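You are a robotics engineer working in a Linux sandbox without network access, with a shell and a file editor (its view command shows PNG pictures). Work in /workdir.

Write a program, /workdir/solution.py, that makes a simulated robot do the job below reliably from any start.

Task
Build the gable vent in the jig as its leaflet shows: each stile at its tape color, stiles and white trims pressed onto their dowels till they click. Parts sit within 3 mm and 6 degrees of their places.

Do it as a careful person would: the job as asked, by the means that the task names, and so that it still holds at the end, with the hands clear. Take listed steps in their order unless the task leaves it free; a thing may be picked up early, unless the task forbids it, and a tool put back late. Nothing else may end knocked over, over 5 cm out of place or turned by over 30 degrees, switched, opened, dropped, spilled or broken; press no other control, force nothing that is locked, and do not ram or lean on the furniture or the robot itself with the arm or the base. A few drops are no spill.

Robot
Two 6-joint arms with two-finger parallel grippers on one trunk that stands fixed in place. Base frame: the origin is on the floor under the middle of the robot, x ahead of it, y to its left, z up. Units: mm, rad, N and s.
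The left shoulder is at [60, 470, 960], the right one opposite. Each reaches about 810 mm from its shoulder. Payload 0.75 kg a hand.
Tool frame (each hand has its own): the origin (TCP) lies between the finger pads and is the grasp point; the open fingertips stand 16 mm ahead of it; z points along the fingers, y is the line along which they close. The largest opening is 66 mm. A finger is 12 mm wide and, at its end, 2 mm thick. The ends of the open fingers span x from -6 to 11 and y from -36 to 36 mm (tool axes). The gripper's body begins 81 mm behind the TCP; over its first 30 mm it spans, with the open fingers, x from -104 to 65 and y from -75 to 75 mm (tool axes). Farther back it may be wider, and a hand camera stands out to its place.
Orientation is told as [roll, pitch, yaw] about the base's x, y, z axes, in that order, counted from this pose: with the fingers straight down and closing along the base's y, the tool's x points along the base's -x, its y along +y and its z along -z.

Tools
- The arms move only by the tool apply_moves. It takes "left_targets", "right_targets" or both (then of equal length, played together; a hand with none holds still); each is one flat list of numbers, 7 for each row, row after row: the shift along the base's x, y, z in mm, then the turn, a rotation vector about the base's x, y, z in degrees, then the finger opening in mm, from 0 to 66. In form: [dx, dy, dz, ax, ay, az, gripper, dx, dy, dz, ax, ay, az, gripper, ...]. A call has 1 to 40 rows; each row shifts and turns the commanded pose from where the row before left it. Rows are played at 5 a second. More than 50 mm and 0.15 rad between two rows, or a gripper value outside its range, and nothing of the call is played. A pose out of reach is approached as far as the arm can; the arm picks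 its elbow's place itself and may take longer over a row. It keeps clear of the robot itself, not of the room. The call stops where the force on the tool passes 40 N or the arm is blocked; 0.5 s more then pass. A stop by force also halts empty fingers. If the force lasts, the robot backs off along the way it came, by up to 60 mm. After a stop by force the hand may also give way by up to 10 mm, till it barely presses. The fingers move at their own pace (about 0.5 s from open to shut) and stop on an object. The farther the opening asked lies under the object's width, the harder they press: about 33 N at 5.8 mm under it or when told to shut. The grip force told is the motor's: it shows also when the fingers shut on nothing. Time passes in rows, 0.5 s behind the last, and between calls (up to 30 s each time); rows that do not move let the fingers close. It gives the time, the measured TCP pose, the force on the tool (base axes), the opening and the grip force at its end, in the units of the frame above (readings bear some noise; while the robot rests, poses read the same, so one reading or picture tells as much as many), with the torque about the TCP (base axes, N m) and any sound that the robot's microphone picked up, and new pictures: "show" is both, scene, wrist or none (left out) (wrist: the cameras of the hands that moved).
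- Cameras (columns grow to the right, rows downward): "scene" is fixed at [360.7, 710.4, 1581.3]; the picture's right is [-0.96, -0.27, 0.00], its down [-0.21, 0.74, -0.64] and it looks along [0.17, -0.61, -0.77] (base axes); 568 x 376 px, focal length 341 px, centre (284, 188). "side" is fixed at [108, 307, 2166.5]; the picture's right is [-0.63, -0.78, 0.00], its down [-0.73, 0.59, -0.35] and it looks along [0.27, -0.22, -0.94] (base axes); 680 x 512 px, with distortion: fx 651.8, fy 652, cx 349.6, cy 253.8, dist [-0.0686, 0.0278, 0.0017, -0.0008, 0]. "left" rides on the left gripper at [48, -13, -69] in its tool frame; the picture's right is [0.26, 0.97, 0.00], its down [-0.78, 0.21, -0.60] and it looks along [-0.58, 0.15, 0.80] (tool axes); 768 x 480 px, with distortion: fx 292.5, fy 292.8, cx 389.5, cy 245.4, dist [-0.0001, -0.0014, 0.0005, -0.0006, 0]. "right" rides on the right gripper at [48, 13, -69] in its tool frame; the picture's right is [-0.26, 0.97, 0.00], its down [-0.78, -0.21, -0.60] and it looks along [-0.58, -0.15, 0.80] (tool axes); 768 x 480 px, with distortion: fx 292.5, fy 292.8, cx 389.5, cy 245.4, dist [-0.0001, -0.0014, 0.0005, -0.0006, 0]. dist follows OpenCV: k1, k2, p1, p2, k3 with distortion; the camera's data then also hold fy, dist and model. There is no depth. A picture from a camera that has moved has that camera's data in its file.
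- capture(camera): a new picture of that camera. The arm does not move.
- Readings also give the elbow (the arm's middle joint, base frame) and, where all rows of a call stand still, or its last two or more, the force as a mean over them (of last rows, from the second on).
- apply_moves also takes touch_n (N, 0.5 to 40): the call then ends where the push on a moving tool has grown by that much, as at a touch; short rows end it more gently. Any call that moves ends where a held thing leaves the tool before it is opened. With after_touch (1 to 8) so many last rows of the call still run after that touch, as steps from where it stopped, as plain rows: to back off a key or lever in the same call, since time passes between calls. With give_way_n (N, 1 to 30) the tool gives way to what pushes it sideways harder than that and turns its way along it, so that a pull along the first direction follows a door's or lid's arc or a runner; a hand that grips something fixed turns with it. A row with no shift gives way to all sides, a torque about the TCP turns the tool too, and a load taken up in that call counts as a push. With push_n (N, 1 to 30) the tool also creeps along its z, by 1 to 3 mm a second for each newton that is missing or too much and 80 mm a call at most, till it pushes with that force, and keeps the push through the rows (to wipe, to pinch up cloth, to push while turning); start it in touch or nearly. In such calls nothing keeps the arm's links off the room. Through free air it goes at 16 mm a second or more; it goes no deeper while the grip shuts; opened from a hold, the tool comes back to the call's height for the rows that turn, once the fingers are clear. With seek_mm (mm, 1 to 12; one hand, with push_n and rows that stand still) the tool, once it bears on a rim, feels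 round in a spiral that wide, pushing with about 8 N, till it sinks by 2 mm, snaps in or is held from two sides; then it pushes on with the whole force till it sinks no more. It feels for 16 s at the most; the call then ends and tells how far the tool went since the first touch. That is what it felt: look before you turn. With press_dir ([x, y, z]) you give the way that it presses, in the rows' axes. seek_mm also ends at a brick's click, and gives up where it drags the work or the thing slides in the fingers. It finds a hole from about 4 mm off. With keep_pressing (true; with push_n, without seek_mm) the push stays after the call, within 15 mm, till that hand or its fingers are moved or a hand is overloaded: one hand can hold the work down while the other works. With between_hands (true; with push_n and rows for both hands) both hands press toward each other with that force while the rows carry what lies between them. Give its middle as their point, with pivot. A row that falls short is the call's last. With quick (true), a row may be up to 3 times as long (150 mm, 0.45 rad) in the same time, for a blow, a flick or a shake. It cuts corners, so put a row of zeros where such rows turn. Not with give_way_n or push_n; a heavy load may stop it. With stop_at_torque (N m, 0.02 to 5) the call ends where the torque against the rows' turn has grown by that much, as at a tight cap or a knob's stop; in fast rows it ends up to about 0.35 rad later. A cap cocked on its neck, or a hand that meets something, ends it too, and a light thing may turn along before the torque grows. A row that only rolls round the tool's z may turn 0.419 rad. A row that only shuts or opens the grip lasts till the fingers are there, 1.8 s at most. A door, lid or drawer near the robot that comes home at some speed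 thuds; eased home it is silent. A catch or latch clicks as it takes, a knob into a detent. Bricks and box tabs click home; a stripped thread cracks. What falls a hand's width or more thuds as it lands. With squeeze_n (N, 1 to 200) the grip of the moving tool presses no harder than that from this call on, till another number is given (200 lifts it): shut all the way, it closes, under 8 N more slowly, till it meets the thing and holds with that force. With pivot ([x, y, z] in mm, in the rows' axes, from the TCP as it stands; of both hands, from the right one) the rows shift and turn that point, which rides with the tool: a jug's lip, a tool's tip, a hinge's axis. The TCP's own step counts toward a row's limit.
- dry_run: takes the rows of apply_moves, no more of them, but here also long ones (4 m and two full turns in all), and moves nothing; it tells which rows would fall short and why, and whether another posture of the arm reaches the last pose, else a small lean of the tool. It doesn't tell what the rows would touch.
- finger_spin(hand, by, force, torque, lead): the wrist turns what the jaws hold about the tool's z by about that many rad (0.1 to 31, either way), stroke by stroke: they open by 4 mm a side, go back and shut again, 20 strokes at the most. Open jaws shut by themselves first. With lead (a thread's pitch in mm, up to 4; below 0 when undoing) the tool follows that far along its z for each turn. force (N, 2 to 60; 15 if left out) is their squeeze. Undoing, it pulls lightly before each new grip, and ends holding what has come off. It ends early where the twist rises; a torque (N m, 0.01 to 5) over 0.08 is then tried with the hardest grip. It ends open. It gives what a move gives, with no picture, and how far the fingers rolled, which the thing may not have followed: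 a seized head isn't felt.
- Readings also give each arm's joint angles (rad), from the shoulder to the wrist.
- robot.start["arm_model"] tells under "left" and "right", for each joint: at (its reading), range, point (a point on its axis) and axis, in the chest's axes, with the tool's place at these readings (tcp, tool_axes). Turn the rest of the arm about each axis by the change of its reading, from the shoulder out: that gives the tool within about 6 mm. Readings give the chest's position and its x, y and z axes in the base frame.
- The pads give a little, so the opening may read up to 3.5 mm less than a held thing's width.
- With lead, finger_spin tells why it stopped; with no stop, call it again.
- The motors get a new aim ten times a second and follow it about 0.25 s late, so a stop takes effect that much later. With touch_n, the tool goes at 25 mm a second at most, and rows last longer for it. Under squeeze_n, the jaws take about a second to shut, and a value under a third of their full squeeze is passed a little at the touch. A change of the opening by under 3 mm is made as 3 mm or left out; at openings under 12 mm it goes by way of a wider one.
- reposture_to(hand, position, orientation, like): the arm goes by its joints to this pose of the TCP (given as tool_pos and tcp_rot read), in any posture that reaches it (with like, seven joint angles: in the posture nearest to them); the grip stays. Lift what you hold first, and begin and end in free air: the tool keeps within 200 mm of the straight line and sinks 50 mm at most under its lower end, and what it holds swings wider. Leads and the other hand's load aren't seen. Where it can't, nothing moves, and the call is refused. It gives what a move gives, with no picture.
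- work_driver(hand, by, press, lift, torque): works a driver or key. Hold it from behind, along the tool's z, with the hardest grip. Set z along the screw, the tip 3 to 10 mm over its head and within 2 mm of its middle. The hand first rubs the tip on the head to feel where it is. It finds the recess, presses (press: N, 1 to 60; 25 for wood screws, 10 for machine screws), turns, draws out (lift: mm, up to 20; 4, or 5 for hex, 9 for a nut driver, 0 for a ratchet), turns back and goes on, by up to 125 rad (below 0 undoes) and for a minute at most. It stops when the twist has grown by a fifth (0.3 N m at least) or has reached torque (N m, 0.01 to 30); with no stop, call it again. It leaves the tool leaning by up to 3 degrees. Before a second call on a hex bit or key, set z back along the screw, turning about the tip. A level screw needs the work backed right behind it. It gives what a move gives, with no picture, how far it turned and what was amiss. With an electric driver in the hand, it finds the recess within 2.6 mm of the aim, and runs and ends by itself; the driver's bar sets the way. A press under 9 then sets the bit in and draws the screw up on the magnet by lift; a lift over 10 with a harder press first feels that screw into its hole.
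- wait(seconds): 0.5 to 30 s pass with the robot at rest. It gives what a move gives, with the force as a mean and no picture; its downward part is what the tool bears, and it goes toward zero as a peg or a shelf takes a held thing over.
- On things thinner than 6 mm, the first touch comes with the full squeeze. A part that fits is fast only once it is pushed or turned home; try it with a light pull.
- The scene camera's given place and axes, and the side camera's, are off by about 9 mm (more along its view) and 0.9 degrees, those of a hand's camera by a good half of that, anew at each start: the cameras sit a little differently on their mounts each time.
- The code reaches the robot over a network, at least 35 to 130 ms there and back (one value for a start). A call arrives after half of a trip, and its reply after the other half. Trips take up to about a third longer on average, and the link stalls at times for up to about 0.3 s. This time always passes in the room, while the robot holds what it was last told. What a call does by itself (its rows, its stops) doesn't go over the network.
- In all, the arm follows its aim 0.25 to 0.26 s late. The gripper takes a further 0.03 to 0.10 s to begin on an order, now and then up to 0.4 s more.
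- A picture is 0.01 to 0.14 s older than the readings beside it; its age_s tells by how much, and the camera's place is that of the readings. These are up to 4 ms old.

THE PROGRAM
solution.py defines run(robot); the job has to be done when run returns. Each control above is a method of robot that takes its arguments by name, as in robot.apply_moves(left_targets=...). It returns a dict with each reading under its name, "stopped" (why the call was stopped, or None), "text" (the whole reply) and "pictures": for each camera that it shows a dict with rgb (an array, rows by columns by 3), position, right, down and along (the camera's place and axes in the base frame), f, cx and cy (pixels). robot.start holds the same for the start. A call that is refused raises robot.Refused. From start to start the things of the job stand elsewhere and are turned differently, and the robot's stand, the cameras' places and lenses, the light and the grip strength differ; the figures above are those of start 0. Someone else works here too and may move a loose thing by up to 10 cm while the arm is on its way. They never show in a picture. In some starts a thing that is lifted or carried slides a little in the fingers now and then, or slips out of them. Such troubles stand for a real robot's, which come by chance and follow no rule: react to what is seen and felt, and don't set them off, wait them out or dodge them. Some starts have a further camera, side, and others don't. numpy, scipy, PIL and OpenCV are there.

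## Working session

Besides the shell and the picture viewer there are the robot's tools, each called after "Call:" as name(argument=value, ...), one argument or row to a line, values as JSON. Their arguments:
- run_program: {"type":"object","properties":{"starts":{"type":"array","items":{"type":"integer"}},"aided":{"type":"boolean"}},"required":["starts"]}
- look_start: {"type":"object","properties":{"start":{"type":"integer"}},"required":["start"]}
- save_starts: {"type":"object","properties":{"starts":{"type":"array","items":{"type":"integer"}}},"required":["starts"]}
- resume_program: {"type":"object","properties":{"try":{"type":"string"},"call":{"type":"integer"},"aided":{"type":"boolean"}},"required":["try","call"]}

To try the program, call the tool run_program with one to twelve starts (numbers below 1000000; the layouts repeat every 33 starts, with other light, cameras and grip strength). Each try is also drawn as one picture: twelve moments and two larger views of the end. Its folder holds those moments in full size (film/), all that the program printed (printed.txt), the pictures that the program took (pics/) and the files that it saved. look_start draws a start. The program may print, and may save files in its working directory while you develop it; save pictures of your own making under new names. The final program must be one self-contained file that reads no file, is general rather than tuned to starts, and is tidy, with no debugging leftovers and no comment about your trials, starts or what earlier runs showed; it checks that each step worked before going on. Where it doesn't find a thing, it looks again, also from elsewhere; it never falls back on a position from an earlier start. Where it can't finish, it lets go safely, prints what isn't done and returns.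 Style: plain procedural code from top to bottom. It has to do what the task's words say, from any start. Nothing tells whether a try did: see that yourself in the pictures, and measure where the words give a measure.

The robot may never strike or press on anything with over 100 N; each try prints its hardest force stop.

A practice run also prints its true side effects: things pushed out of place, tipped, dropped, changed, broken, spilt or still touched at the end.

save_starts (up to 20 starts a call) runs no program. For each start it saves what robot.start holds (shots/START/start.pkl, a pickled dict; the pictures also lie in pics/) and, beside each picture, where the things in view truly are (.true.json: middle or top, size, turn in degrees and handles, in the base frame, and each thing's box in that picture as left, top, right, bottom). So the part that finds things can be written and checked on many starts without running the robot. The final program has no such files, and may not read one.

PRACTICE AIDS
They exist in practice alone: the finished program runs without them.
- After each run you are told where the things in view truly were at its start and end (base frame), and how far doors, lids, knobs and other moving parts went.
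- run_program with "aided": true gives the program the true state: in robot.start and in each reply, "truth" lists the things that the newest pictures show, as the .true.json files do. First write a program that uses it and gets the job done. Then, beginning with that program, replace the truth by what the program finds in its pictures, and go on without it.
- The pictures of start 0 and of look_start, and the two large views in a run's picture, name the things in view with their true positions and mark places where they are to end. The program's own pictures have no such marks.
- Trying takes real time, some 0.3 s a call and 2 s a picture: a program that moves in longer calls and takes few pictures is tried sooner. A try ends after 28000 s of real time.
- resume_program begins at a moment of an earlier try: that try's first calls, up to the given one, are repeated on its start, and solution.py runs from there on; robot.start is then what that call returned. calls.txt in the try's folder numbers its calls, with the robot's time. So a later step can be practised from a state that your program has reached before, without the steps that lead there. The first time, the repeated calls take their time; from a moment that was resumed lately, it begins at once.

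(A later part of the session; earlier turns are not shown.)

```bash
cd /workdir; wc -l dev/*.py; cat dev/p1_geom.py dev/p2_shapes.py dev/p3_vision.py
```

```text
   53 dev/dbg.py
    5 dev/env.py
   23 dev/exp1.py
   28 dev/exp2.py
   46 dev/exp3.py
   23 dev/exp4.py
   36 dev/exp5.py
   65 dev/explib.py
   26 dev/kin.py
   12 dev/layouts.py
   22 dev/meas.py
  109 dev/mock.py
    9 dev/mont.py
   66 dev/p1_geom.py
  129 dev/p2_shapes.py
  221 dev/p3_vision.py
  138 dev/p4_arm.py
  271 dev/p5_move.py
  172 dev/p6_look.py
   32 dev/x1.py
   17 dev/x2.py
   26 dev/x3.py
   18 dev/x4.py
  115 dev/xlib.py
 1662 total
from types import SimpleNamespace as Bag

import cv2
import numpy as np
from scipy.optimize import least_squares
from scipy.spatial import ConvexHull
from scipy.spatial.transform import Rotation

# ---------------------------------------------------------------- poses (4 x 4, mm)

EX, EY, EZ = np.eye(3)


def unit(v):
    v = np.asarray(v, float)
    return v / np.maximum(np.linalg.norm(v, axis=-1, keepdims=True), 1e-12)


def pose(R=None, p=(0, 0, 0)):
    T = np.eye(4)
    if R is not None:
        T[:3, :3] = R
    T[:3, 3] = p
    return T


def shift(x, y=None, z=None):
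    return pose(None, x if y is None else (x, y, z))


def spin(axis, degrees):
    return pose(cv2.Rodrigues(unit(axis) * np.radians(degrees))[0])


def inv(T):
    return pose(T[:3, :3].T, -T[:3, :3].T @ T[:3, 3])


def carry(T, points):
    return np.asarray(points, float) @ T[:3, :3].T + T[:3, 3]


def rotvec(R):
    return Rotation.from_matrix(R[:3, :3]).as_rotvec()


def nudged(T, step, about):
    """T turned by step[3:] (rad) about a point and shifted by step[:3]."""
    R = cv2.Rodrigues(np.asarray(step[3:], float))[0]
    return pose(R, about - R @ about + step[:3]) @ T


def gap(A, B, at=(0, 0, 0)):
    """Distance (mm) at a point of the body and angle (degrees) between two poses."""
    return (np.linalg.norm(carry(A, at) - carry(B, at)),
            np.degrees(np.linalg.norm(rotvec(A[:3, :3] @ B[:3, :3].T))))


def heading(T):
    return np.degrees(np.arctan2(T[1, 0], T[0, 0]))


def flat(x, y, z, yaw):
    return shift(x, y, z) @ spin(EZ, yaw)


# ---------------------------------------------------------------- shapes of the parts
# Each part has its origin in the middle of its underside, x along its length and z up.

WOOD, WHITE, BLUE, GREEN, PINE, DARK = range(6)
TABLE_Z = 740.0
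FRAME_H = 14.0
STILE_H = 44.0
DOWEL_H = 10.0
SLAT_LEAN = 40.0
SLOT_X = (-60.0, -20.0, 20.0, 60.0, 100.0)
END_SLOT_X = 119.0
DOWEL_Y = 82.0


def box(x0, x1, y0, y1, z0, z1):
    return np.array([(x, y, z) for x in (x0, x1) for y in (y0, y1) for z in (z0, z1)], float)


def dowel(x, y, z, height=DOWEL_H):
    a = np.radians(np.arange(0, 360, 30))
    rings = ((3.0, z), (3.0, z + height - 1.2), (2.0, z + height))
    return np.array([(x + r * np.cos(t), y + r * np.sin(t), h) for r, h in rings for t in a])


def faces_of(points):
    eq = ConvexHull(points).equations
    return eq[np.unique(np.round(eq, 3) + 0.0, axis=0, return_index=True)[1]]


def inside(planes, points):
    return ((points @ planes[..., :3].transpose(0, 2, 1) + planes[:, None, :, 3]).max(2) < 0).any(0)


def build_shape(blocks, tapes=(), hidden=(), bevel=0.0):
    """Convex blocks (points, stuff) become points along the edges that a camera can see.

    Tapes are flat patches (corners, normal, stuff); hidden blocks only hide edges."""
    solids = [faces_of(p) for p, _ in blocks] + [faces_of(p) for p in hidden]
    most = max(len(f) for f in solids)
    planes = np.array([np.vstack([f] + [f[:1]] * (most - len(f))) for f in solids])
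    rows = []

    def line(a, b, n1, n2, stuff, radius):
        n = max(1, int(round(np.linalg.norm(b - a) / 2.0)))
        for t in (np.arange(n) + 0.5) / n:
            rows.append(np.r_[a + t * (b - a), unit(b - a), n1, n2, stuff, radius])

    for (points, stuff), faces in zip(blocks, solids):
        on = np.abs(points @ faces[:, :3].T + faces[:, 3]) < 1e-2
        for i in range(len(faces)):
            for j in range(i):
                ends = points[on[:, i] & on[:, j]]
                if len(ends) == 2:
                    line(*ends, faces[i, :3], faces[j, :3], stuff, 0.0 if stuff == PINE else bevel)
    r = np.array(rows)
    n1, n2 = r[:, 6:9], r[:, 9:12]
    bend = (n1 * n2).sum(1, keepdims=True)
    off1, off2 = unit(n2 - bend * n1), unit(n1 - bend * n2)
    buried = np.zeros(len(r), bool)
    for n, off in ((n1, off1), (n2, off2)):
        buried |= inside(planes, r[:, :3] + 0.1 * n - 0.3 * off)
    rows = list(r[~buried])
    for corners, normal, stuff in tapes:
        corners = np.array(corners, float)
        for a, b in zip(corners, np.roll(corners, -1, 0)):
            out = unit(np.cross(b - a, normal))
            out *= np.sign(out @ (a - corners.mean(0)))
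            line(a + 0.1 * normal, b + 0.1 * normal, normal, out, stuff, 0.0)
    r = np.array(rows)
    corners = np.vstack([p for p, stuff in blocks if stuff != PINE])
    return Bag(planes=planes, at=r[:, :3], along=r[:, 3:6], n1=r[:, 6:9], n2=r[:, 9:12],
               stuff=r[:, 12].astype(int), bevel=r[:, 13], lo=corners.min(0), hi=corners.max(0),
               stuff_of_body=blocks[0][1],
               boxes=[(corners.min(0), corners.max(0))] + [(p.min(0), p.max(0)) for p, stuff in blocks if stuff == PINE])


def patch(x0, x1, y0, y1, z):
    return [(x0, y0, z), (x1, y0, z), (x1, y1, z), (x0, y1, z)]


def frame_shape():
    blocks = [(box(-150, 150, *y, 0, FRAME_H), WOOD) for y in ((-105, -66), (66, 105))]
    blocks += [(box(*x, -66, 66, 0, FRAME_H), WOOD) for x in ((-150, -110), (110, 150))]
    blocks += [(dowel(x, y, FRAME_H, 12.0), PINE) for x in (-100, 60) for y in (-DOWEL_Y, DOWEL_Y)]
    hidden = [box(-110.2, 110.2, -66.2, 66.2, 0, FRAME_H - 6)]
    for sx in (-1, 1):
        for sy in (-1, 1):
            hidden.append(box(sx * 110, sx * 167, sy * 104.9, sy * 122, -1, 10))
            hidden.append(box(sx * 149.9, sx * 167, sy * 68, sy * 122, -1, 10))
    tapes = [(patch(-45, 5, s * 80, s * 103, FRAME_H), EZ, c) for s, c in ((-1, BLUE), (1, GREEN))]
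    return build_shape(blocks, tapes, hidden, bevel=0.8)


def stile_shape(colour):
    """The slots face +y on the blue stile and -y on the green one."""
    s = 1 if colour == BLUE else -1
    slope = np.tan(np.radians(SLAT_LEAN))
    walls = [[(-135, 0), (-135, 44)]]
    for x, half, lean, flare in ([(-END_SLOT_X, 6.5, 0, 2.0)] + [(x, 5.85, slope, 2.6) for x in SLOT_X]
                                 + [(END_SLOT_X, 6.5, 0, 2.0)]):
        for side in (-1, 1):
            foot = x + side * half
            walls.append([(foot, 0), (foot - 40 * lean, 40), (foot - 44 * lean + side * flare, 44)])
    walls.append([(135, 0), (135, 44)])
    blocks = [(box(-135, 135, -11 * s, 5 * s, 0, STILE_H), WOOD)]
    for left, right in zip(walls[::2], walls[1::2]):
        blocks.append((np.array([(x, y * s, z) for x, z in left + right for y in (5, 11)], float), WOOD))
    blocks += [(dowel(x, -3 * s, STILE_H), PINE) for x in (-80, 80)]
    side = [(x, -11 * s, z) for x, z in ((-45, 22), (5, 22), (5, 43), (-45, 43))]
    tapes = [(patch(-45, 5, -10.5 * s, 4.5 * s, STILE_H), EZ, colour), (side, -s * EY, colour)]
    return build_shape(blocks, tapes)


def plain_shape(length, width, height, stuff, dowels=()):
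    blocks = [(box(-length / 2, length / 2, -width / 2, width / 2, 0, height), stuff)]
    return build_shape(blocks + [(dowel(x, 0, height), PINE) for x in dowels], bevel=0.8)


SHAPES = {
    "frame": frame_shape(),
    "blue stile": stile_shape(BLUE),
    "green stile": stile_shape(GREEN),
    "end board": plain_shape(147, 12, 44, WOOD, (-35, 35)),
    "slat": plain_shape(146, 8, 49, WOOD),
    "long trim": plain_shape(278, 40, 18, WHITE),
    "short trim": plain_shape(122, 40, 18, WHITE),
}


# ---------------------------------------------------------------- pictures and edge fitting

def project(view, T, points):
    """Pixels and depths of base-frame points for a camera at T."""
    c = (points - T[:3, 3]) @ T[:3, :3]
    depth = c[..., 2]
    z = np.maximum(depth, 1.0)
    x, y = np.clip(c[..., 0] / z, -3, 3), np.clip(c[..., 1] / z, -3, 3)
    k1, k2, p1, p2 = view.dist[:4]
    r2 = np.minimum(x * x + y * y, view.widest)
    radial = 1 + k1 * r2 + k2 * r2 * r2
    xd = x * radial + 2 * p1 * x * y + p2 * (r2 + 2 * x * x)
    yd = y * radial + p1 * (r2 + 2 * y * y) + 2 * p2 * x * y
    return np.stack([view.fx * xd + view.cx, view.fy * yd + view.cy], -1), depth


def sample(image, pixels):
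    shape = pixels.shape[:-1]
    grid = pixels.reshape(shape[0], -1, 2).astype(np.float32)
    out = cv2.remap(image, grid[..., 0], grid[..., 1], cv2.INTER_LINEAR, borderMode=cv2.BORDER_CONSTANT)
    return out.reshape(shape + image.shape[2:])


def ramp(x, low, high):
    return np.clip((x - low) / (high - low), 0, 1)


def make_view(picture):
    """A picture with its lens, its pose as told, and maps of brightness, tint and kind of stuff."""
    rgb = picture["rgb"].astype(np.float32)
    h, w = rgb.shape[:2]
    u, _, vt = np.linalg.svd(np.column_stack([picture[k] for k in ("right", "down", "along")]))
    view = Bag(rgb=picture["rgb"], fx=picture["f"], fy=picture.get("fy", picture["f"]), w=w, h=h,
               cx=picture["cx"], cy=picture["cy"], dist=np.array(picture.get("dist", np.zeros(5)), float),
               told=pose(u @ vt, picture["position"]), free=np.ones((h, w), np.float32))
    view.T = view.told.copy()
    view.widest = 1.3 * (w * w + h * h) / (4 * view.fx ** 2)
    soft = np.log(cv2.GaussianBlur(rgb, (0, 0), 1.1) + 6)
    red, yellow = soft[..., 0] - soft[..., 1], soft[..., 1] - soft[..., 2]
    light = soft.mean(2)
    grey = (light > 4.1) & (light < 5.45) & (red > -0.05) & (red < 0.24) & (yellow > -0.05) & (yellow < 0.33)
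    cast = (np.median(red[grey]), np.median(yellow[grey])) if grey.sum() > 5000 else (0.09, 0.15)
    red, yellow = red - cast[0], yellow - cast[1]
    view.light, view.red, view.yellow = light, red, yellow
    wood = ramp(red + 0.3 * yellow, 0.12, 0.24)
    view.stuff = np.dstack([
        wood,
        (1 - wood) * ramp(light, 4.0, 4.5) * (1 - ramp(np.abs(red), 0.15, 0.25)),
        ramp(-yellow, 0.25, 0.4) * ramp(-red, 0.15, 0.3),
        ramp(-red, 0.25, 0.4) * ramp(yellow, 0.05, 0.2),
        ramp(red + yellow, 0.02, 0.12) * ramp(light, 3.8, 4.2),
        (1 - wood) * (1 - ramp(light, 4.5, 4.9))]).astype(np.float32)
    view.feature = np.dstack([np.sqrt(cv2.GaussianBlur(rgb, (0, 0), 0.6).mean(2) + 6) / 5.5,
                              1.6 * red, 0.8 * yellow]).astype(np.float32)
    return view


def hidden_by(planes, eye, points):
    """Which points lie behind one of the convex blocks, seen from the eye."""
    start = planes[..., :3] @ eye + planes[..., 3] + 0.25
    rate = (points - eye) @ planes[..., :3].transpose(0, 2, 1)
    t = -start[:, None, :] / np.where(np.abs(rate) < 1e-9, 1e-9, rate)
    enter = np.where(rate < 0, t, 0).max(2)
    leave = np.where(rate >= 0, t, 1).min(2)
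    return (enter < np.minimum(leave, 1)).any(0)


def visible_edges(view, body, bodies, spacing=4.0):
    """The edge points of a body that the view should show, in the body's own axes."""
    s = body.shape
    eye = carry(inv(body.T), view.T[:3, 3])
    ray = unit(eye - s.at)
    f1, f2 = (s.n1 * ray).sum(1), (s.n2 * ray).sum(1)
    taped = (s.stuff == BLUE) | (s.stuff == GREEN)
    outline = (f1 > 0) != (f2 > 0)
    crease = (np.minimum(f1, f2) > 0.12) & ((s.n1 * s.n2).sum(1) < 0.5) & (s.stuff < PINE)
    keep = np.where(taped, f1 > 0.15, outline | crease)
    out = unit(np.cross(s.along, ray))
    out *= np.sign((out * np.where(taped[:, None], s.n2, s.n1 + s.n2)).sum(1))[:, None]
    round_off = np.where(outline[:, None], out, unit(s.n1 + s.n2)) - s.n1 - s.n2
    at = s.at + s.bevel[:, None] * round_off
    pixels, depth = project(view, view.T, carry(body.T, at))
    step = np.linalg.norm(project(view, view.T, carry(body.T, at + 2 * s.along))[0] - pixels, axis=1)
    keep &= (depth > 15) & (step > 0.4) & (sample(view.free, pixels[:, None])[:, 0] > 0.99)
    keep &= (np.arange(len(at)) * 0.618034) % 1 < step / spacing
    index = np.flatnonzero(keep)
    for other in bodies:
        if len(index):
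            to_other = inv(other.T) @ body.T
            lifted = s.at[index] + 0.2 * out[index]
            index = index[~hidden_by(other.shape.planes, carry(to_other, eye), carry(to_other, lifted))]
    return Bag(view=view, body=body, at=at[index], along=s.along[index], out=out[index],
               stuff=s.stuff[index], outline=(outline | taped)[index],
               weight=np.clip(step[index] / spacing, 1, 2.5))


def draw_edges(e):
    """Where the edge points fall in the picture, and the outward normals there."""
    view, T = e.view, e.body.T
    e.pixel = project(view, view.T, carry(T, e.at))[0]
    tangent = unit(project(view, view.T, carry(T, e.at + 0.5 * e.along))[0] - e.pixel)
    e.normal = np.column_stack([-tangent[:, 1], tangent[:, 0]])
    outward = project(view, view.T, carry(T, e.at + 0.5 * e.out))[0] - e.pixel
    e.normal *= np.where((e.normal * outward).sum(1) < 0, -1, 1)[:, None]
    return tangent


def edge_rates(e, centre):
    """How the edge points move across their edges as the body shifts, and turns about the centre."""
    X = carry(e.body.T, e.at)
    pixels = project(e.view, e.view.T, X + 0.1 * np.eye(4, 3)[:, None])[0]
    slope = 10 * ((pixels[:3] - pixels[3]) * e.normal).sum(2).T
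    return np.hstack([slope, np.cross(X - centre, slope)])


def search_edges(e, reach):
    """For each edge point: places across the edge where the picture has a fitting step, with scores."""
    view, tangent = e.view, draw_edges(e)
    offsets = np.arange(-reach - 3, reach + 4.0)
    across = e.pixel[:, None] + offsets[None, :, None] * e.normal[:, None]
    strips = [sample(view.feature, across + k * tangent[:, None]) for k in (-2.5, -1, 1, 2.5)]
    profile = np.mean(strips, 0)
    size = np.linalg.norm(profile[:, 2:] - profile[:, :-2], axis=2)
    lengthwise = np.linalg.norm(strips[0] - strips[3], axis=2)[:, 1:-1]
    left, mid, right = size[:, 1:-3], size[:, 2:-2], size[:, 3:-1]
    peak = (mid > left) & (mid >= right)
    e.offset = offsets[3:-3] + np.clip(0.5 * (right - left) / np.maximum(2 * mid - left - right, 1e-6), -0.5, 0.5)
    own = np.zeros(across.shape[:2], np.float32)
    for stuff in np.unique(e.stuff):
        rows = e.stuff == stuff
        own[rows] = sample(np.ascontiguousarray(view.stuff[..., stuff]), across[rows])
    inner, outer = np.maximum(own[:, :-6], own[:, 1:-5]), own[:, 6:]
    brighter = ramp(profile[:, 1:-5, 0] - profile[:, 5:-1, 0], -0.05, 0.1)
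    darker = ramp(profile[:, 5:-1, 0] - profile[:, 1:-5, 0], 0.05, 0.4)
    contrast = np.select([e.stuff[:, None] == WHITE, e.stuff[:, None] == DARK],
                         [0.2 + 0.8 * brighter, darker], 1 - 0.45 * outer)
    likely = inner * np.where(e.outline[:, None], contrast, 0.6 * outer)
    free = sample(view.free, across)
    strength = np.maximum(mid - 0.7 * lengthwise[:, 2:-2] - 0.015, 0)
    e.score = peak * likely * strength / (strength + 0.07) * (np.minimum(free[:, :-6], free[:, 6:]) > 0.99)


def matched(e, width):
    """Distance to the likeliest steps near each edge point, and how much that match counts."""
    pixel = project(e.view, e.view.T, carry(e.body.T, e.at))[0]
    miss = e.offset - ((pixel - e.pixel) * e.normal).sum(1)[:, None]
    pull = e.score * np.exp(-0.5 * (miss / width) ** 2)
    total = (pull * e.score).sum(1)
    return (pull * e.score * miss).sum(1) / (total + 1e-9), pull.max(1)


def cross_matrix(v):
    return np.array([[0, -v[2], v[1]], [v[2], 0, -v[0]], [-v[1], v[0], 0]])


def tie(node, sigma, to=None, about=(0, 0, 0), expect=None):
    """A prior on a view's or body's pose, alone or relative to another one.

    sigma: mm along and degrees about the node's own axes, at its point `about`."""
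    sigma = np.repeat(sigma, 3) if len(sigma) == 2 else np.array(sigma, float)
    expect = node.T if expect is None else expect
    return Bag(node=node, to=to, T=expect.copy() if to is None else inv(to.T) @ expect,
               about=np.array(about, float), sigma=np.r_[sigma[:3], np.radians(sigma[3:])])


def fit(views, bodies, ties, widths=(8, 5, 3, 1.5, 1.0), others=()):
    """Moves the tied views and bodies till the bodies' edges lie on the pictures' edges.

    Gives for each body the share and number of its edge points that found a match."""
    nodes = list({id(t.node): t.node for t in ties}.values())
    slot = {id(n): slice(6 * i, 6 * i + 6) for i, n in enumerate(nodes)}
    centre = np.mean([b.T[:3, 3] for b in bodies], 0)
    edges, H, strain = [], np.eye(6 * len(nodes)), 0.0
    for stage, width in enumerate(widths):
        if stage % 2 == 0:
            edges = [visible_edges(v, b, list(bodies) + list(others), 4.0 if width < 4 else 7.0)
                     for v in views for b in bodies if id(v) in slot or id(b) in slot]
            edges = [e for e in edges if len(e.at)]
        for e in edges:
            search_edges(e, int(2.5 * width + 2))
        for _ in range(4):
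            H, g, strain = np.zeros((6 * len(nodes),) * 2), np.zeros(6 * len(nodes)), 0.0
            for e in edges:
                miss, weight = matched(e, width)
                rates = edge_rates(e, centre)
                J = np.zeros((len(rates), len(g)))
                for node, sign in ((e.body, 1), (e.view, -1)):
                    if id(node) in slot:
                        J[:, slot[id(node)]] = sign * rates
                weight = weight * e.weight / (3.0 * width) ** 2 * 2
                H += J.T @ (J * weight[:, None])
                g += J.T @ (weight * miss)
            for t in ties:
                want = t.T if t.to is None else t.to.T @ t.T
                at, axes = carry(t.node.T, t.about), want[:3, :3].T
                miss = np.r_[axes @ (carry(want, t.about) - at), axes @ rotvec(want @ inv(t.node.T))] / t.sigma
                rate = np.block([[axes, -axes @ cross_matrix(at - centre)], [np.zeros((3, 3)), axes]])
                J = np.zeros((6, len(g)))
                for node, sign in ((t.node, 1), (t.to, -1)):
                    if id(node) in slot:
                        J[:, slot[id(node)]] = sign * rate / t.sigma[:, None]
                H += J.T @ J
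                g += J.T @ miss
                strain += miss @ miss
            step = np.linalg.solve(H, g)
            for n in nodes:
                n.T = nudged(n.T, step[slot[id(n)]], centre)
    result = Bag(edges=edges, strain=strain, spread=np.linalg.inv(H), slot=slot, centre=centre, total=0.0)
    for e in edges:
        e.hit = matched(e, 1.2)[1]
        result.total += (e.hit * e.weight).sum()
    return result


def support(result, body=None, view=None):
    """Share and number of edge points that were found again in the pictures."""
    hits = [e.hit > 0.12 for e in result.edges if (body is None or e.body is body) and (view is None or e.view is view)]
    hits = np.concatenate(hits) if hits else np.zeros(0)
    return hits.sum() / max(len(hits), 1), int(hits.sum())
```

```bash
cd /workdir; cat dev/p4_arm.py dev/p5_move.py
```

```text
# ---------------------------------------------------------------- the arms

UPPER_ARM = np.array([60.0, 0.0, 300.0])
FOREARM = 300.0
HAND = 199.7
WIDE_OPEN = 66.0
FINGER_TIP = 16.0
JOINT_LOW = np.array([-2.9, -1.7, 0.42, -2.9, 0.2, -2.95])
JOINT_HIGH = np.array([2.9, 1.19, 2.7, 2.9, 2.12, 2.95])
LEVERS = np.array([600.0, 600.0, 400.0, 200.0, 200.0, 80.0])


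def turns(axis, angles):
    """Rotation matrices about y (1) or z (2)."""
    i, j = (2, 0) if axis == 1 else (0, 1)
    R = np.zeros(np.shape(angles) + (3, 3))
    R[..., axis, axis] = 1
    R[..., i, i] = R[..., j, j] = np.cos(angles)
    R[..., j, i] = np.sin(angles)
    R[..., i, j] = -np.sin(angles)
    return R


def chain(arm, q):
    """Elbow, wrist and tool pose for joint angles, as the robot itself reckons them."""
    A = turns(2, q[..., 0]) @ turns(1, q[..., 1])
    elbow = arm.shoulder + A @ UPPER_ARM
    A = A @ turns(1, q[..., 2])
    wrist = elbow + FOREARM * A[..., 2]
    A = A @ turns(2, q[..., 3]) @ turns(1, q[..., 4]) @ turns(2, q[..., 5])
    T = np.zeros(q.shape[:-1] + (4, 4))
    T[..., :3, :3], T[..., :3, 3], T[..., 3, 3] = A, wrist + HAND * A[..., 2], 1
    return elbow, wrist, T


def solve(arm, T):
    """Joint angles (elbow up) for tool poses as the robot reckons them; too far gives a straight elbow."""
    w = T[..., :3, 3] - HAND * T[..., :3, 2] - arm.shoulder
    out, far, upper = np.hypot(w[..., 0], w[..., 1]), np.linalg.norm(w, axis=-1), np.linalg.norm(UPPER_ARM)
    swing = np.arctan2(w[..., 1], w[..., 0])
    lift = np.arctan2(out, w[..., 2]) - np.arccos(np.clip((upper ** 2 + far ** 2 - FOREARM ** 2) / (2 * upper * far), -1, 1))
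    fore = np.arctan2(out - upper * np.sin(lift), w[..., 2] - upper * np.cos(lift))
    lift = lift - np.arctan2(UPPER_ARM[0], UPPER_ARM[2])
    M = np.swapaxes(turns(2, swing) @ turns(1, fore), -1, -2) @ T[..., :3, :3]
    return np.stack([swing, lift, fore - lift, np.arctan2(M[..., 1, 2], M[..., 0, 2]),
                     np.arccos(np.clip(M[..., 2, 2], -1, 1)), np.arctan2(M[..., 2, 1], -M[..., 2, 0])], -1)


def tool_at(arm, q=None):
    """Where the tool really is at these joint readings."""
    return arm.base @ chain(arm, (arm.q if q is None else q) + arm.offsets)[2]


def joints_for(arm, T):
    q = solve(arm, inv(arm.base) @ T) - arm.offsets
    return (q + np.pi) % (2 * np.pi) - np.pi


def leeway(q):
    """How far (rad) the joints stay inside their working range; below zero is out of reach."""
    return np.minimum(q - JOINT_LOW, JOINT_HIGH - q).min(-1)


def take_readings(arm, reply):
    R = Rotation.from_euler("xyz", reply[arm.side + "_tcp_rot"]).as_matrix() @ np.diag([-1.0, 1.0, -1.0])
    arm.read = pose(R, reply[arm.side + "_tool_pos"])
    mirror = -1 if arm.side == "left" else 1
    coarse = np.delete(reply[arm.side + "_joint angles"], 2) * [mirror, 1, 1, mirror, 1, mirror]
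    fine = solve(arm, arm.read)
    arm.q = fine if np.abs(fine - coarse).max() < 0.02 else coarse
    arm.opening = reply[arm.side + "_opening"]
    arm.squeeze = reply[arm.side + "_grip_force"]
    arm.force = np.array(reply[arm.side + "_wrist_force"], float)


def make_arm(side, start):
    arm = Bag(side=side, shoulder=np.array([60.0, 470.0 if side == "left" else -470.0, 960.0]),
              base=np.eye(4), offsets=np.zeros(6), errors=np.zeros(18), sights=[], fingers_seen=None,
              sag=np.zeros(6), way=np.zeros(6),
              grip=WIDE_OPEN, held=None, hold=None)
    take_readings(arm, start)
    view = make_view(start["pictures"][side])
    arm.lens = {k: getattr(view, k) for k in ("fx", "fy", "cx", "cy", "w", "h", "dist", "widest")}
    arm.told_mount = inv(arm.read) @ view.told
    arm.mount = arm.told_mount.copy()
    return arm


def set_errors(arm, errors):
    """Errors of the stand (6), the joints' zeros (6) and the camera's mount (6), each in units of its usual size."""
    size = np.r_[7, 7, 7, np.radians([0.5, 0.5, 0.5, 1, 1, 1, 3, 3, 4]), 4, 4, 8, np.radians([0.6, 0.6, 0.6])]
    x = errors * size
    arm.errors = errors
    arm.base = nudged(np.eye(4), x[:6], arm.shoulder)
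    arm.offsets = x[6:12]
    arm.mount = arm.told_mount @ nudged(np.eye(4), x[12:], np.zeros(3))


def pose_miss(A, B, centre):
    D = A @ inv(B)
    return np.r_[carry(D, centre) - centre, cv2.Rodrigues(D[:3, :3])[0].ravel()]


def note_sight(world, view, result):
    """Keeps a camera pose that was measured against the frame, for the calibration of its arm."""
    spread = result.spread[result.slot[id(view)], result.slot[id(view)]]
    lever = np.eye(6)
    lever[:3, 3:] = cross_matrix(carry(view.T, (0, 0, 85)) - result.centre)
    spread = spread + lever @ np.diag([0.5] * 3 + [np.radians(0.12)] * 3) ** 2 @ lever.T
    to_frame = inv(world.frame.T)
    view.arm.sights.append(Bag(q=view.q, T=to_frame @ view.T, centre=carry(to_frame, result.centre),
                               weight=np.linalg.cholesky(np.linalg.inv(spread)).T))


def sight_misses(arm, frame_pose):
    cameras = tool_at(arm, np.array([s.q for s in arm.sights]).reshape(-1, 6)) @ arm.mount
    misses = [s.weight @ pose_miss(T, frame_pose @ s.T, carry(frame_pose, s.centre)) for s, T in zip(arm.sights, cameras)]
    if arm.fingers_seen is not None:
        miss = pose_miss(inv(arm.mount), inv(arm.fingers_seen), carry(inv(arm.mount), (0, 0, FINGER_TIP)))
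        misses.append(miss / np.r_[0.5, 0.5, 1.5, np.radians([0.8, 0.8, 0.5])])
    return np.concatenate([m / (1 + m @ m / 40) ** 0.25 for m in misses] + [arm.errors])


def calibrate(world, arms, move_frame=False):
    """Fits the arms' errors (and at first the frame's place) to all that their cameras have measured."""
    start = world.frame.T

    def misses(x):
        if move_frame:
            world.frame.T = shift(10 * x[-3], 10 * x[-2], 0) @ start @ spin(EZ, x[-1])
        for i, arm in enumerate(arms):
            set_errors(arm, x[18 * i:18 * i + 18].copy())
        return np.concatenate([sight_misses(arm, world.frame.T) for arm in arms] + [0.01 * x[-3:]])

    x = np.concatenate([arm.errors for arm in arms] + [np.zeros(3)])
    misses(least_squares(misses, x, max_nfev=6).x)


# ---------------------------------------------------------------- keeping clear

def finger_corners(opening, side, back=-81.0, grow=0.0):
    return np.array([(x * (5 + 0.22 * (FINGER_TIP - z) + grow), side * (opening / 2 + y), z + (z > 0) * grow)
                     for z in (FINGER_TIP, back) for x in (-1, 1)
                     for y in (-grow, 2.1 + 0.366 * (FINGER_TIP - z) + grow)])


def finger_balls(opening):
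    """Points (x, y, z, radius) that outline the two fingers."""
    balls = []
    for z in (16, 9, 2, -6, -15, -26, -38, -52, -67):
        half, thick = 5 + 0.22 * (FINGER_TIP - z), 2.1 + 0.366 * (FINGER_TIP - z)
        r = thick / 2
        for x in (-max(half - r, 0.4 * half), max(half - r, 0.4 * half)):
            balls += [(x, side * (opening / 2 + r), z - (z > 15) * r, r) for side in (-1, 1)]
    return np.array(balls)


BODY_BALLS = np.array([(0, y, -103, 27) for y in (-56, -28, 0, 28, 56)]
                      + [(x, 0, z, 28) for x in (-82, -45) for z in (-104, -130)]
                      + [(50, 0, -76, 25), (42, 0, -108, 25), (0, 0, -140, 38), (0, 0, -175, 40)], float)


def part_balls(shape):
    size = shape.hi - shape.lo
    r = size.min() / 2
    spots = [np.linspace(lo + r, hi - r, int(np.ceil((hi - lo - 2 * r) / max(1.5 * r, 14))) + 1)
             for lo, hi in zip(shape.lo, shape.hi)]
    points = np.stack(np.meshgrid(*spots), -1).reshape(-1, 3)
    return np.column_stack([points, np.full(len(points), 1.15 * r)])


def placed_balls(T, balls):
    centres = balls[:, :3] @ np.swapaxes(T[..., :3, :3], -1, -2) + T[..., None, :3, 3]
    return np.concatenate([centres, np.broadcast_to(balls[:, 3:], centres.shape[:-1] + (1,))], -1)


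def hand_balls(opening, held=None, hold=None):
    balls = [finger_balls(opening), BODY_BALLS]
    if held is not None:
        balls.append(placed_balls(hold, part_balls(held.shape)))
    return np.vstack(balls)


def arm_balls(arm, q, hand):
    """Balls over the hand (given in tool axes) and the arm's links, for joint readings q."""
    elbow, wrist, T = chain(arm, q + arm.offsets)
    links = [wrist + t * (elbow - wrist) for t in (0, 0.25, 0.5, 0.75, 1)] + [(elbow + arm.shoulder) / 2]
    links = carry(arm.base, np.stack(links, -2))
    links = np.concatenate([links, np.full(links.shape[:-1] + (1,), 48.0)], -1)
    return np.concatenate([placed_balls(arm.base @ T, hand), links], -2)


def boxes_of(bodies):
    """The bodies' bounding boxes, ready for box_clearance."""
    rows = [(b.T[:3, :3], carry(b.T, (lo + hi) / 2), (hi - lo) / 2) for b in bodies for lo, hi in b.shape.boxes]
    return Bag(axes=np.hstack([R for R, _, _ in rows]), middle=np.concatenate([c @ R for R, c, _ in rows]),
               half=np.concatenate([h for _, _, h in rows]))


def box_clearance(balls, boxes):
    d = np.abs(balls[..., :3].astype(np.float32) @ boxes.axes.astype(np.float32) - boxes.middle.astype(np.float32))
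    d = (d - boxes.half.astype(np.float32)).reshape(d.shape[:-1] + (-1, 3))
    deepest = np.maximum(np.maximum(d[..., 0], d[..., 1]), d[..., 2])
    d = np.maximum(d, 0) ** 2
    d = np.sqrt(d[..., 0] + d[..., 1] + d[..., 2]) + np.minimum(deepest, 0)
    return (d.min(-1) - balls[..., 3]).min(-1)


def ball_clearance(balls, others):
    d2 = (balls[..., :3] ** 2).sum(-1)[..., None] + (others[:, :3] ** 2).sum(-1) - 2 * balls[..., :3] @ others[:, :3].T
    return ((np.sqrt(np.maximum(d2, 0)) - others[:, 3]).min(-1) - balls[..., 3]).min(-1)


def other_arm(world, arm):
    return world.arms[1] if arm is world.arms[0] else world.arms[0]


def standing(world, but=()):
    """All that stands or lies about, apart from what the hands hold."""
    skip = {id(b) for b in but} | {id(arm.held) for arm in world.arms}
    return [b for b in world.fixtures + world.parts if id(b) not in skip]


def room_clearance(world, balls, but=()):
    return np.minimum(box_clearance(balls, boxes_of(standing(world, but))), (balls[..., 2] - balls[..., 3]).min(-1) - TABLE_Z)


def own_balls(arm, q=None):
    return arm_balls(arm, arm.q if q is None else q, hand_balls(max(arm.opening, arm.grip), arm.held, arm.hold))


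def clearance(world, arm, q):
    """Room (mm) round an arm and its load at joint readings q, from the other arm too."""
    balls = own_balls(arm, q)
    return np.minimum(room_clearance(world, balls), ball_clearance(balls, own_balls(other_arm(world, arm))))


def route(world, arm, goal, margin=25.0):
    """Corners of a way in joint space that keeps clear of everything, or None."""
    ends = np.array([arm.q, goal])
    end_room, end_spots = clearance(world, arm, ends), tool_at(arm, ends)[:, :3, 3]

    def clear(a, b):
        q = np.linspace(a, b, int(np.abs((b - a) * LEVERS).sum() / 25) + 2)
        away = np.linalg.norm(tool_at(arm, q)[:, None, :3, 3] - end_spots, axis=2)
        need = np.minimum(margin, (end_room - 3 + 0.15 * away).min(1))
        return all((clearance(world, arm, q[k::4]) >= need[k::4]).all() for k in range(min(4, len(q))))

    if clear(*ends):
        return [goal]
    sides = []
    for end in ends:
        T = tool_at(arm, end)
        moved = [shift(0, 0, up) @ T @ shift(0, 0, -back) for up, back in ((50, 0), (0, 70), (50, 70), (120, 60), (60, 160))]
        sides.append([end] + [q for q in joints_for(arm, np.array(moved)) if leeway(q) > 0 and clear(end, q)])
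    pairs = sorted(((i + j, i, j) for i in range(len(sides[0])) for j in range(len(sides[1]))))[1:]
    for _, i, j in pairs:
        if clear(sides[0][i], sides[1][j]):
            return [sides[0][i]] * (i > 0) + [sides[1][j]] * (j > 0) + [goal]
    for size in np.linspace(0.2, 1.0, 120):
        i, j = (int(world.dice.integers(len(s))) for s in sides)
        via = ends[0] + world.dice.random(6) * (ends[1] - ends[0]) + size * world.dice.normal([0, -0.4, 0.1, 0, 0, 0], 0.4)
        if leeway(via) > 0 and clear(sides[0][i], via) and clear(via, sides[1][j]):
            return [sides[0][i]] * (i > 0) + [via] + [sides[1][j]] * (j > 0) + [goal]
    return None


# ---------------------------------------------------------------- moving
# A joint stands off its command by its sag and, against its way of moving, by the play that friction gives it.

PLAY = np.array([4.0, 10.0, 6.5, 1.5, 1.0, 3.0]) / 1000


class Setback(Exception):
    """A step did not go as planned."""


def note_reply(world, reply):
    for arm in world.arms:
        take_readings(arm, reply)
        if arm.held is not None:
            arm.held.T = tool_at(arm) @ arm.hold


def send(world, arm, aims, **options):
    """Plays commanded poses, one a row. Gives the reason if the robot stopped early."""
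    rows, last = [], arm.aim
    for T in aims:
        step = np.r_[T[:3, 3] - last[:3, 3], np.degrees(rotvec(T @ inv(last)))]
        n = int(max(np.linalg.norm(step[:3]) / 48, np.linalg.norm(step[3:]) / 8.3)) + 1
        rows += [np.r_[step / n, arm.grip]] * n
        last = T
    for first in range(0, len(rows), 40):
        targets = {arm.side + "_targets": np.concatenate(rows[first:first + 40]).tolist()}
        reply = world.robot.apply_moves(**targets, **options)
        note_reply(world, reply)
        world.heard += reply["text"].count("click")
        if reply["stopped"]:
            for each in world.arms:
                each.aim = each.read.copy()
            return reply["stopped"]
    arm.aim = last
    return None


def usual_sag(q):
    upper, fore = np.sin(q[..., 1] + 0.2), np.sin(q[..., 1] + q[..., 2])
    none = np.zeros_like(upper)
    return -np.stack([none, 7 * upper + 11 * fore, 14 * fore, none, none, none], -1) / 1000


def follow(world, arm, path, learn=0.5, **options):
    """Takes the joints through these readings, one a row, allowing for sag and play."""
    start, way, last, aims = arm.q, arm.way, arm.q, []
    for q in path:
        way, last = np.where(np.abs(q - last) * LEVERS > 0.1, np.sign(q - last), way), q
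        aims.append(q + usual_sag(q) + arm.sag + way * PLAY)
    aims = np.array(aims)
    aims[:, 2] = np.maximum(aims[:, 2], 0.25)
    stopped = send(world, arm, chain(arm, aims)[2], **options)
    world.log.append((arm.side, start, path[-1], arm.q, solve(arm, arm.aim), way, arm.force, stopped))
    if stopped:
        raise Setback(stopped)
    arm.way = way
    arm.sag = np.clip(arm.sag + learn * (path[-1] - arm.q), -0.02, 0.02)


def eased(n):
    t = np.arange(1, n + 1) / n
    return 0.5 * t + 0.5 * t * t * (3 - 2 * t)


def swing(world, arm, goal):
    """Moves to joint readings on a straight line in joint space."""
    poses = tool_at(arm, np.linspace(arm.q, goal, 9))
    far, turn = np.sum([gap(a, b) for a, b in zip(poses, poses[1:])], 0)
    pace = 1.0 if arm.held is None else 0.7
    n = int(max(far / 36, turn / 6.2) / pace) + 1
    follow(world, arm, arm.q + eased(n)[:, None] * (goal - arm.q))


def travel(world, arm, T):
    """Takes the tool to a pose in free air, round whatever is in the way."""
    goal = joints_for(arm, T)
    if leeway(goal) < -0.03:
        raise Setback("out of reach")
    corners = route(world, arm, goal)
    if corners is None:
        park(world, other_arm(world, arm))
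        corners = route(world, arm, goal) or route(world, arm, goal, 10.0)
    if corners is None:
        raise Setback("no free way")
    for q in corners:
        swing(world, arm, q)


def park(world, arm):
    """Draws an arm back to its own side."""
    outward = 1 if arm.side == "left" else -1
    for q in route(world, arm, np.array([-0.25 * outward, -0.25, 1.85, 0, 1.5, 0])) or []:
        swing(world, arm, q)


def between(A, B, t):
    step = np.r_[B[:3, 3] - A[:3, 3], rotvec(B @ inv(A))]
    return np.array([nudged(A, k * step, A[:3, 3]) for k in t])


def glide(world, arm, T, pace=12.0, **options):
    """Moves the tool on a straight line, by so many mm a row."""
    here = tool_at(arm)
    far, turn = gap(here, T)
    path = joints_for(arm, between(here, T, eased(int(max(far, 3 * turn) / pace) + 1)))
    if np.abs(np.diff(np.vstack([arm.q, path]), axis=0)).max() > 0.6:
        raise Setback("the wrist would have to turn over")
    follow(world, arm, path, **options)


def tool_miss(arm, T):
    """How far the fingers, or the ends of what they hold, are from where they would be with the tool at T."""
    spots = np.array([(-15.0, 0, 0), (15, 0, 16)])
    if arm.held is not None:
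        spots = carry(arm.hold, [arm.held.shape.lo * (0.7, 0, 0), arm.held.shape.hi * (0.7, 0, 0)])
    return np.linalg.norm(carry(tool_at(arm), spots) - carry(T, spots), axis=1).max()


def settle(world, arm, T, within=0.9, tries=6):
    """Corrects the joints till the tool stands at T. Gives what is left of the miss."""
    goal = joints_for(arm, T)
    for _ in range(tries):
        if tool_miss(arm, T) < within:
            break
        follow(world, arm, [goal], learn=world.learn)
    return tool_miss(arm, T)


def set_grip(world, arm, opening, **options):
    arm.grip = float(np.clip(opening, 0, WIDE_OPEN))
    send(world, arm, [arm.aim] * 3, **options)


def take_command(world, arm):
    """Makes the commanded pose a known one."""
    reply = world.robot.reposture_to(hand=arm.side, position=arm.read[:3, 3].tolist(), orientation=Rotation.from_matrix(
        arm.read[:3, :3] @ np.diag([-1.0, 1.0, -1.0])).as_euler("xyz").tolist())
    arm.aim = arm.read.copy()
    note_reply(world, reply)
```

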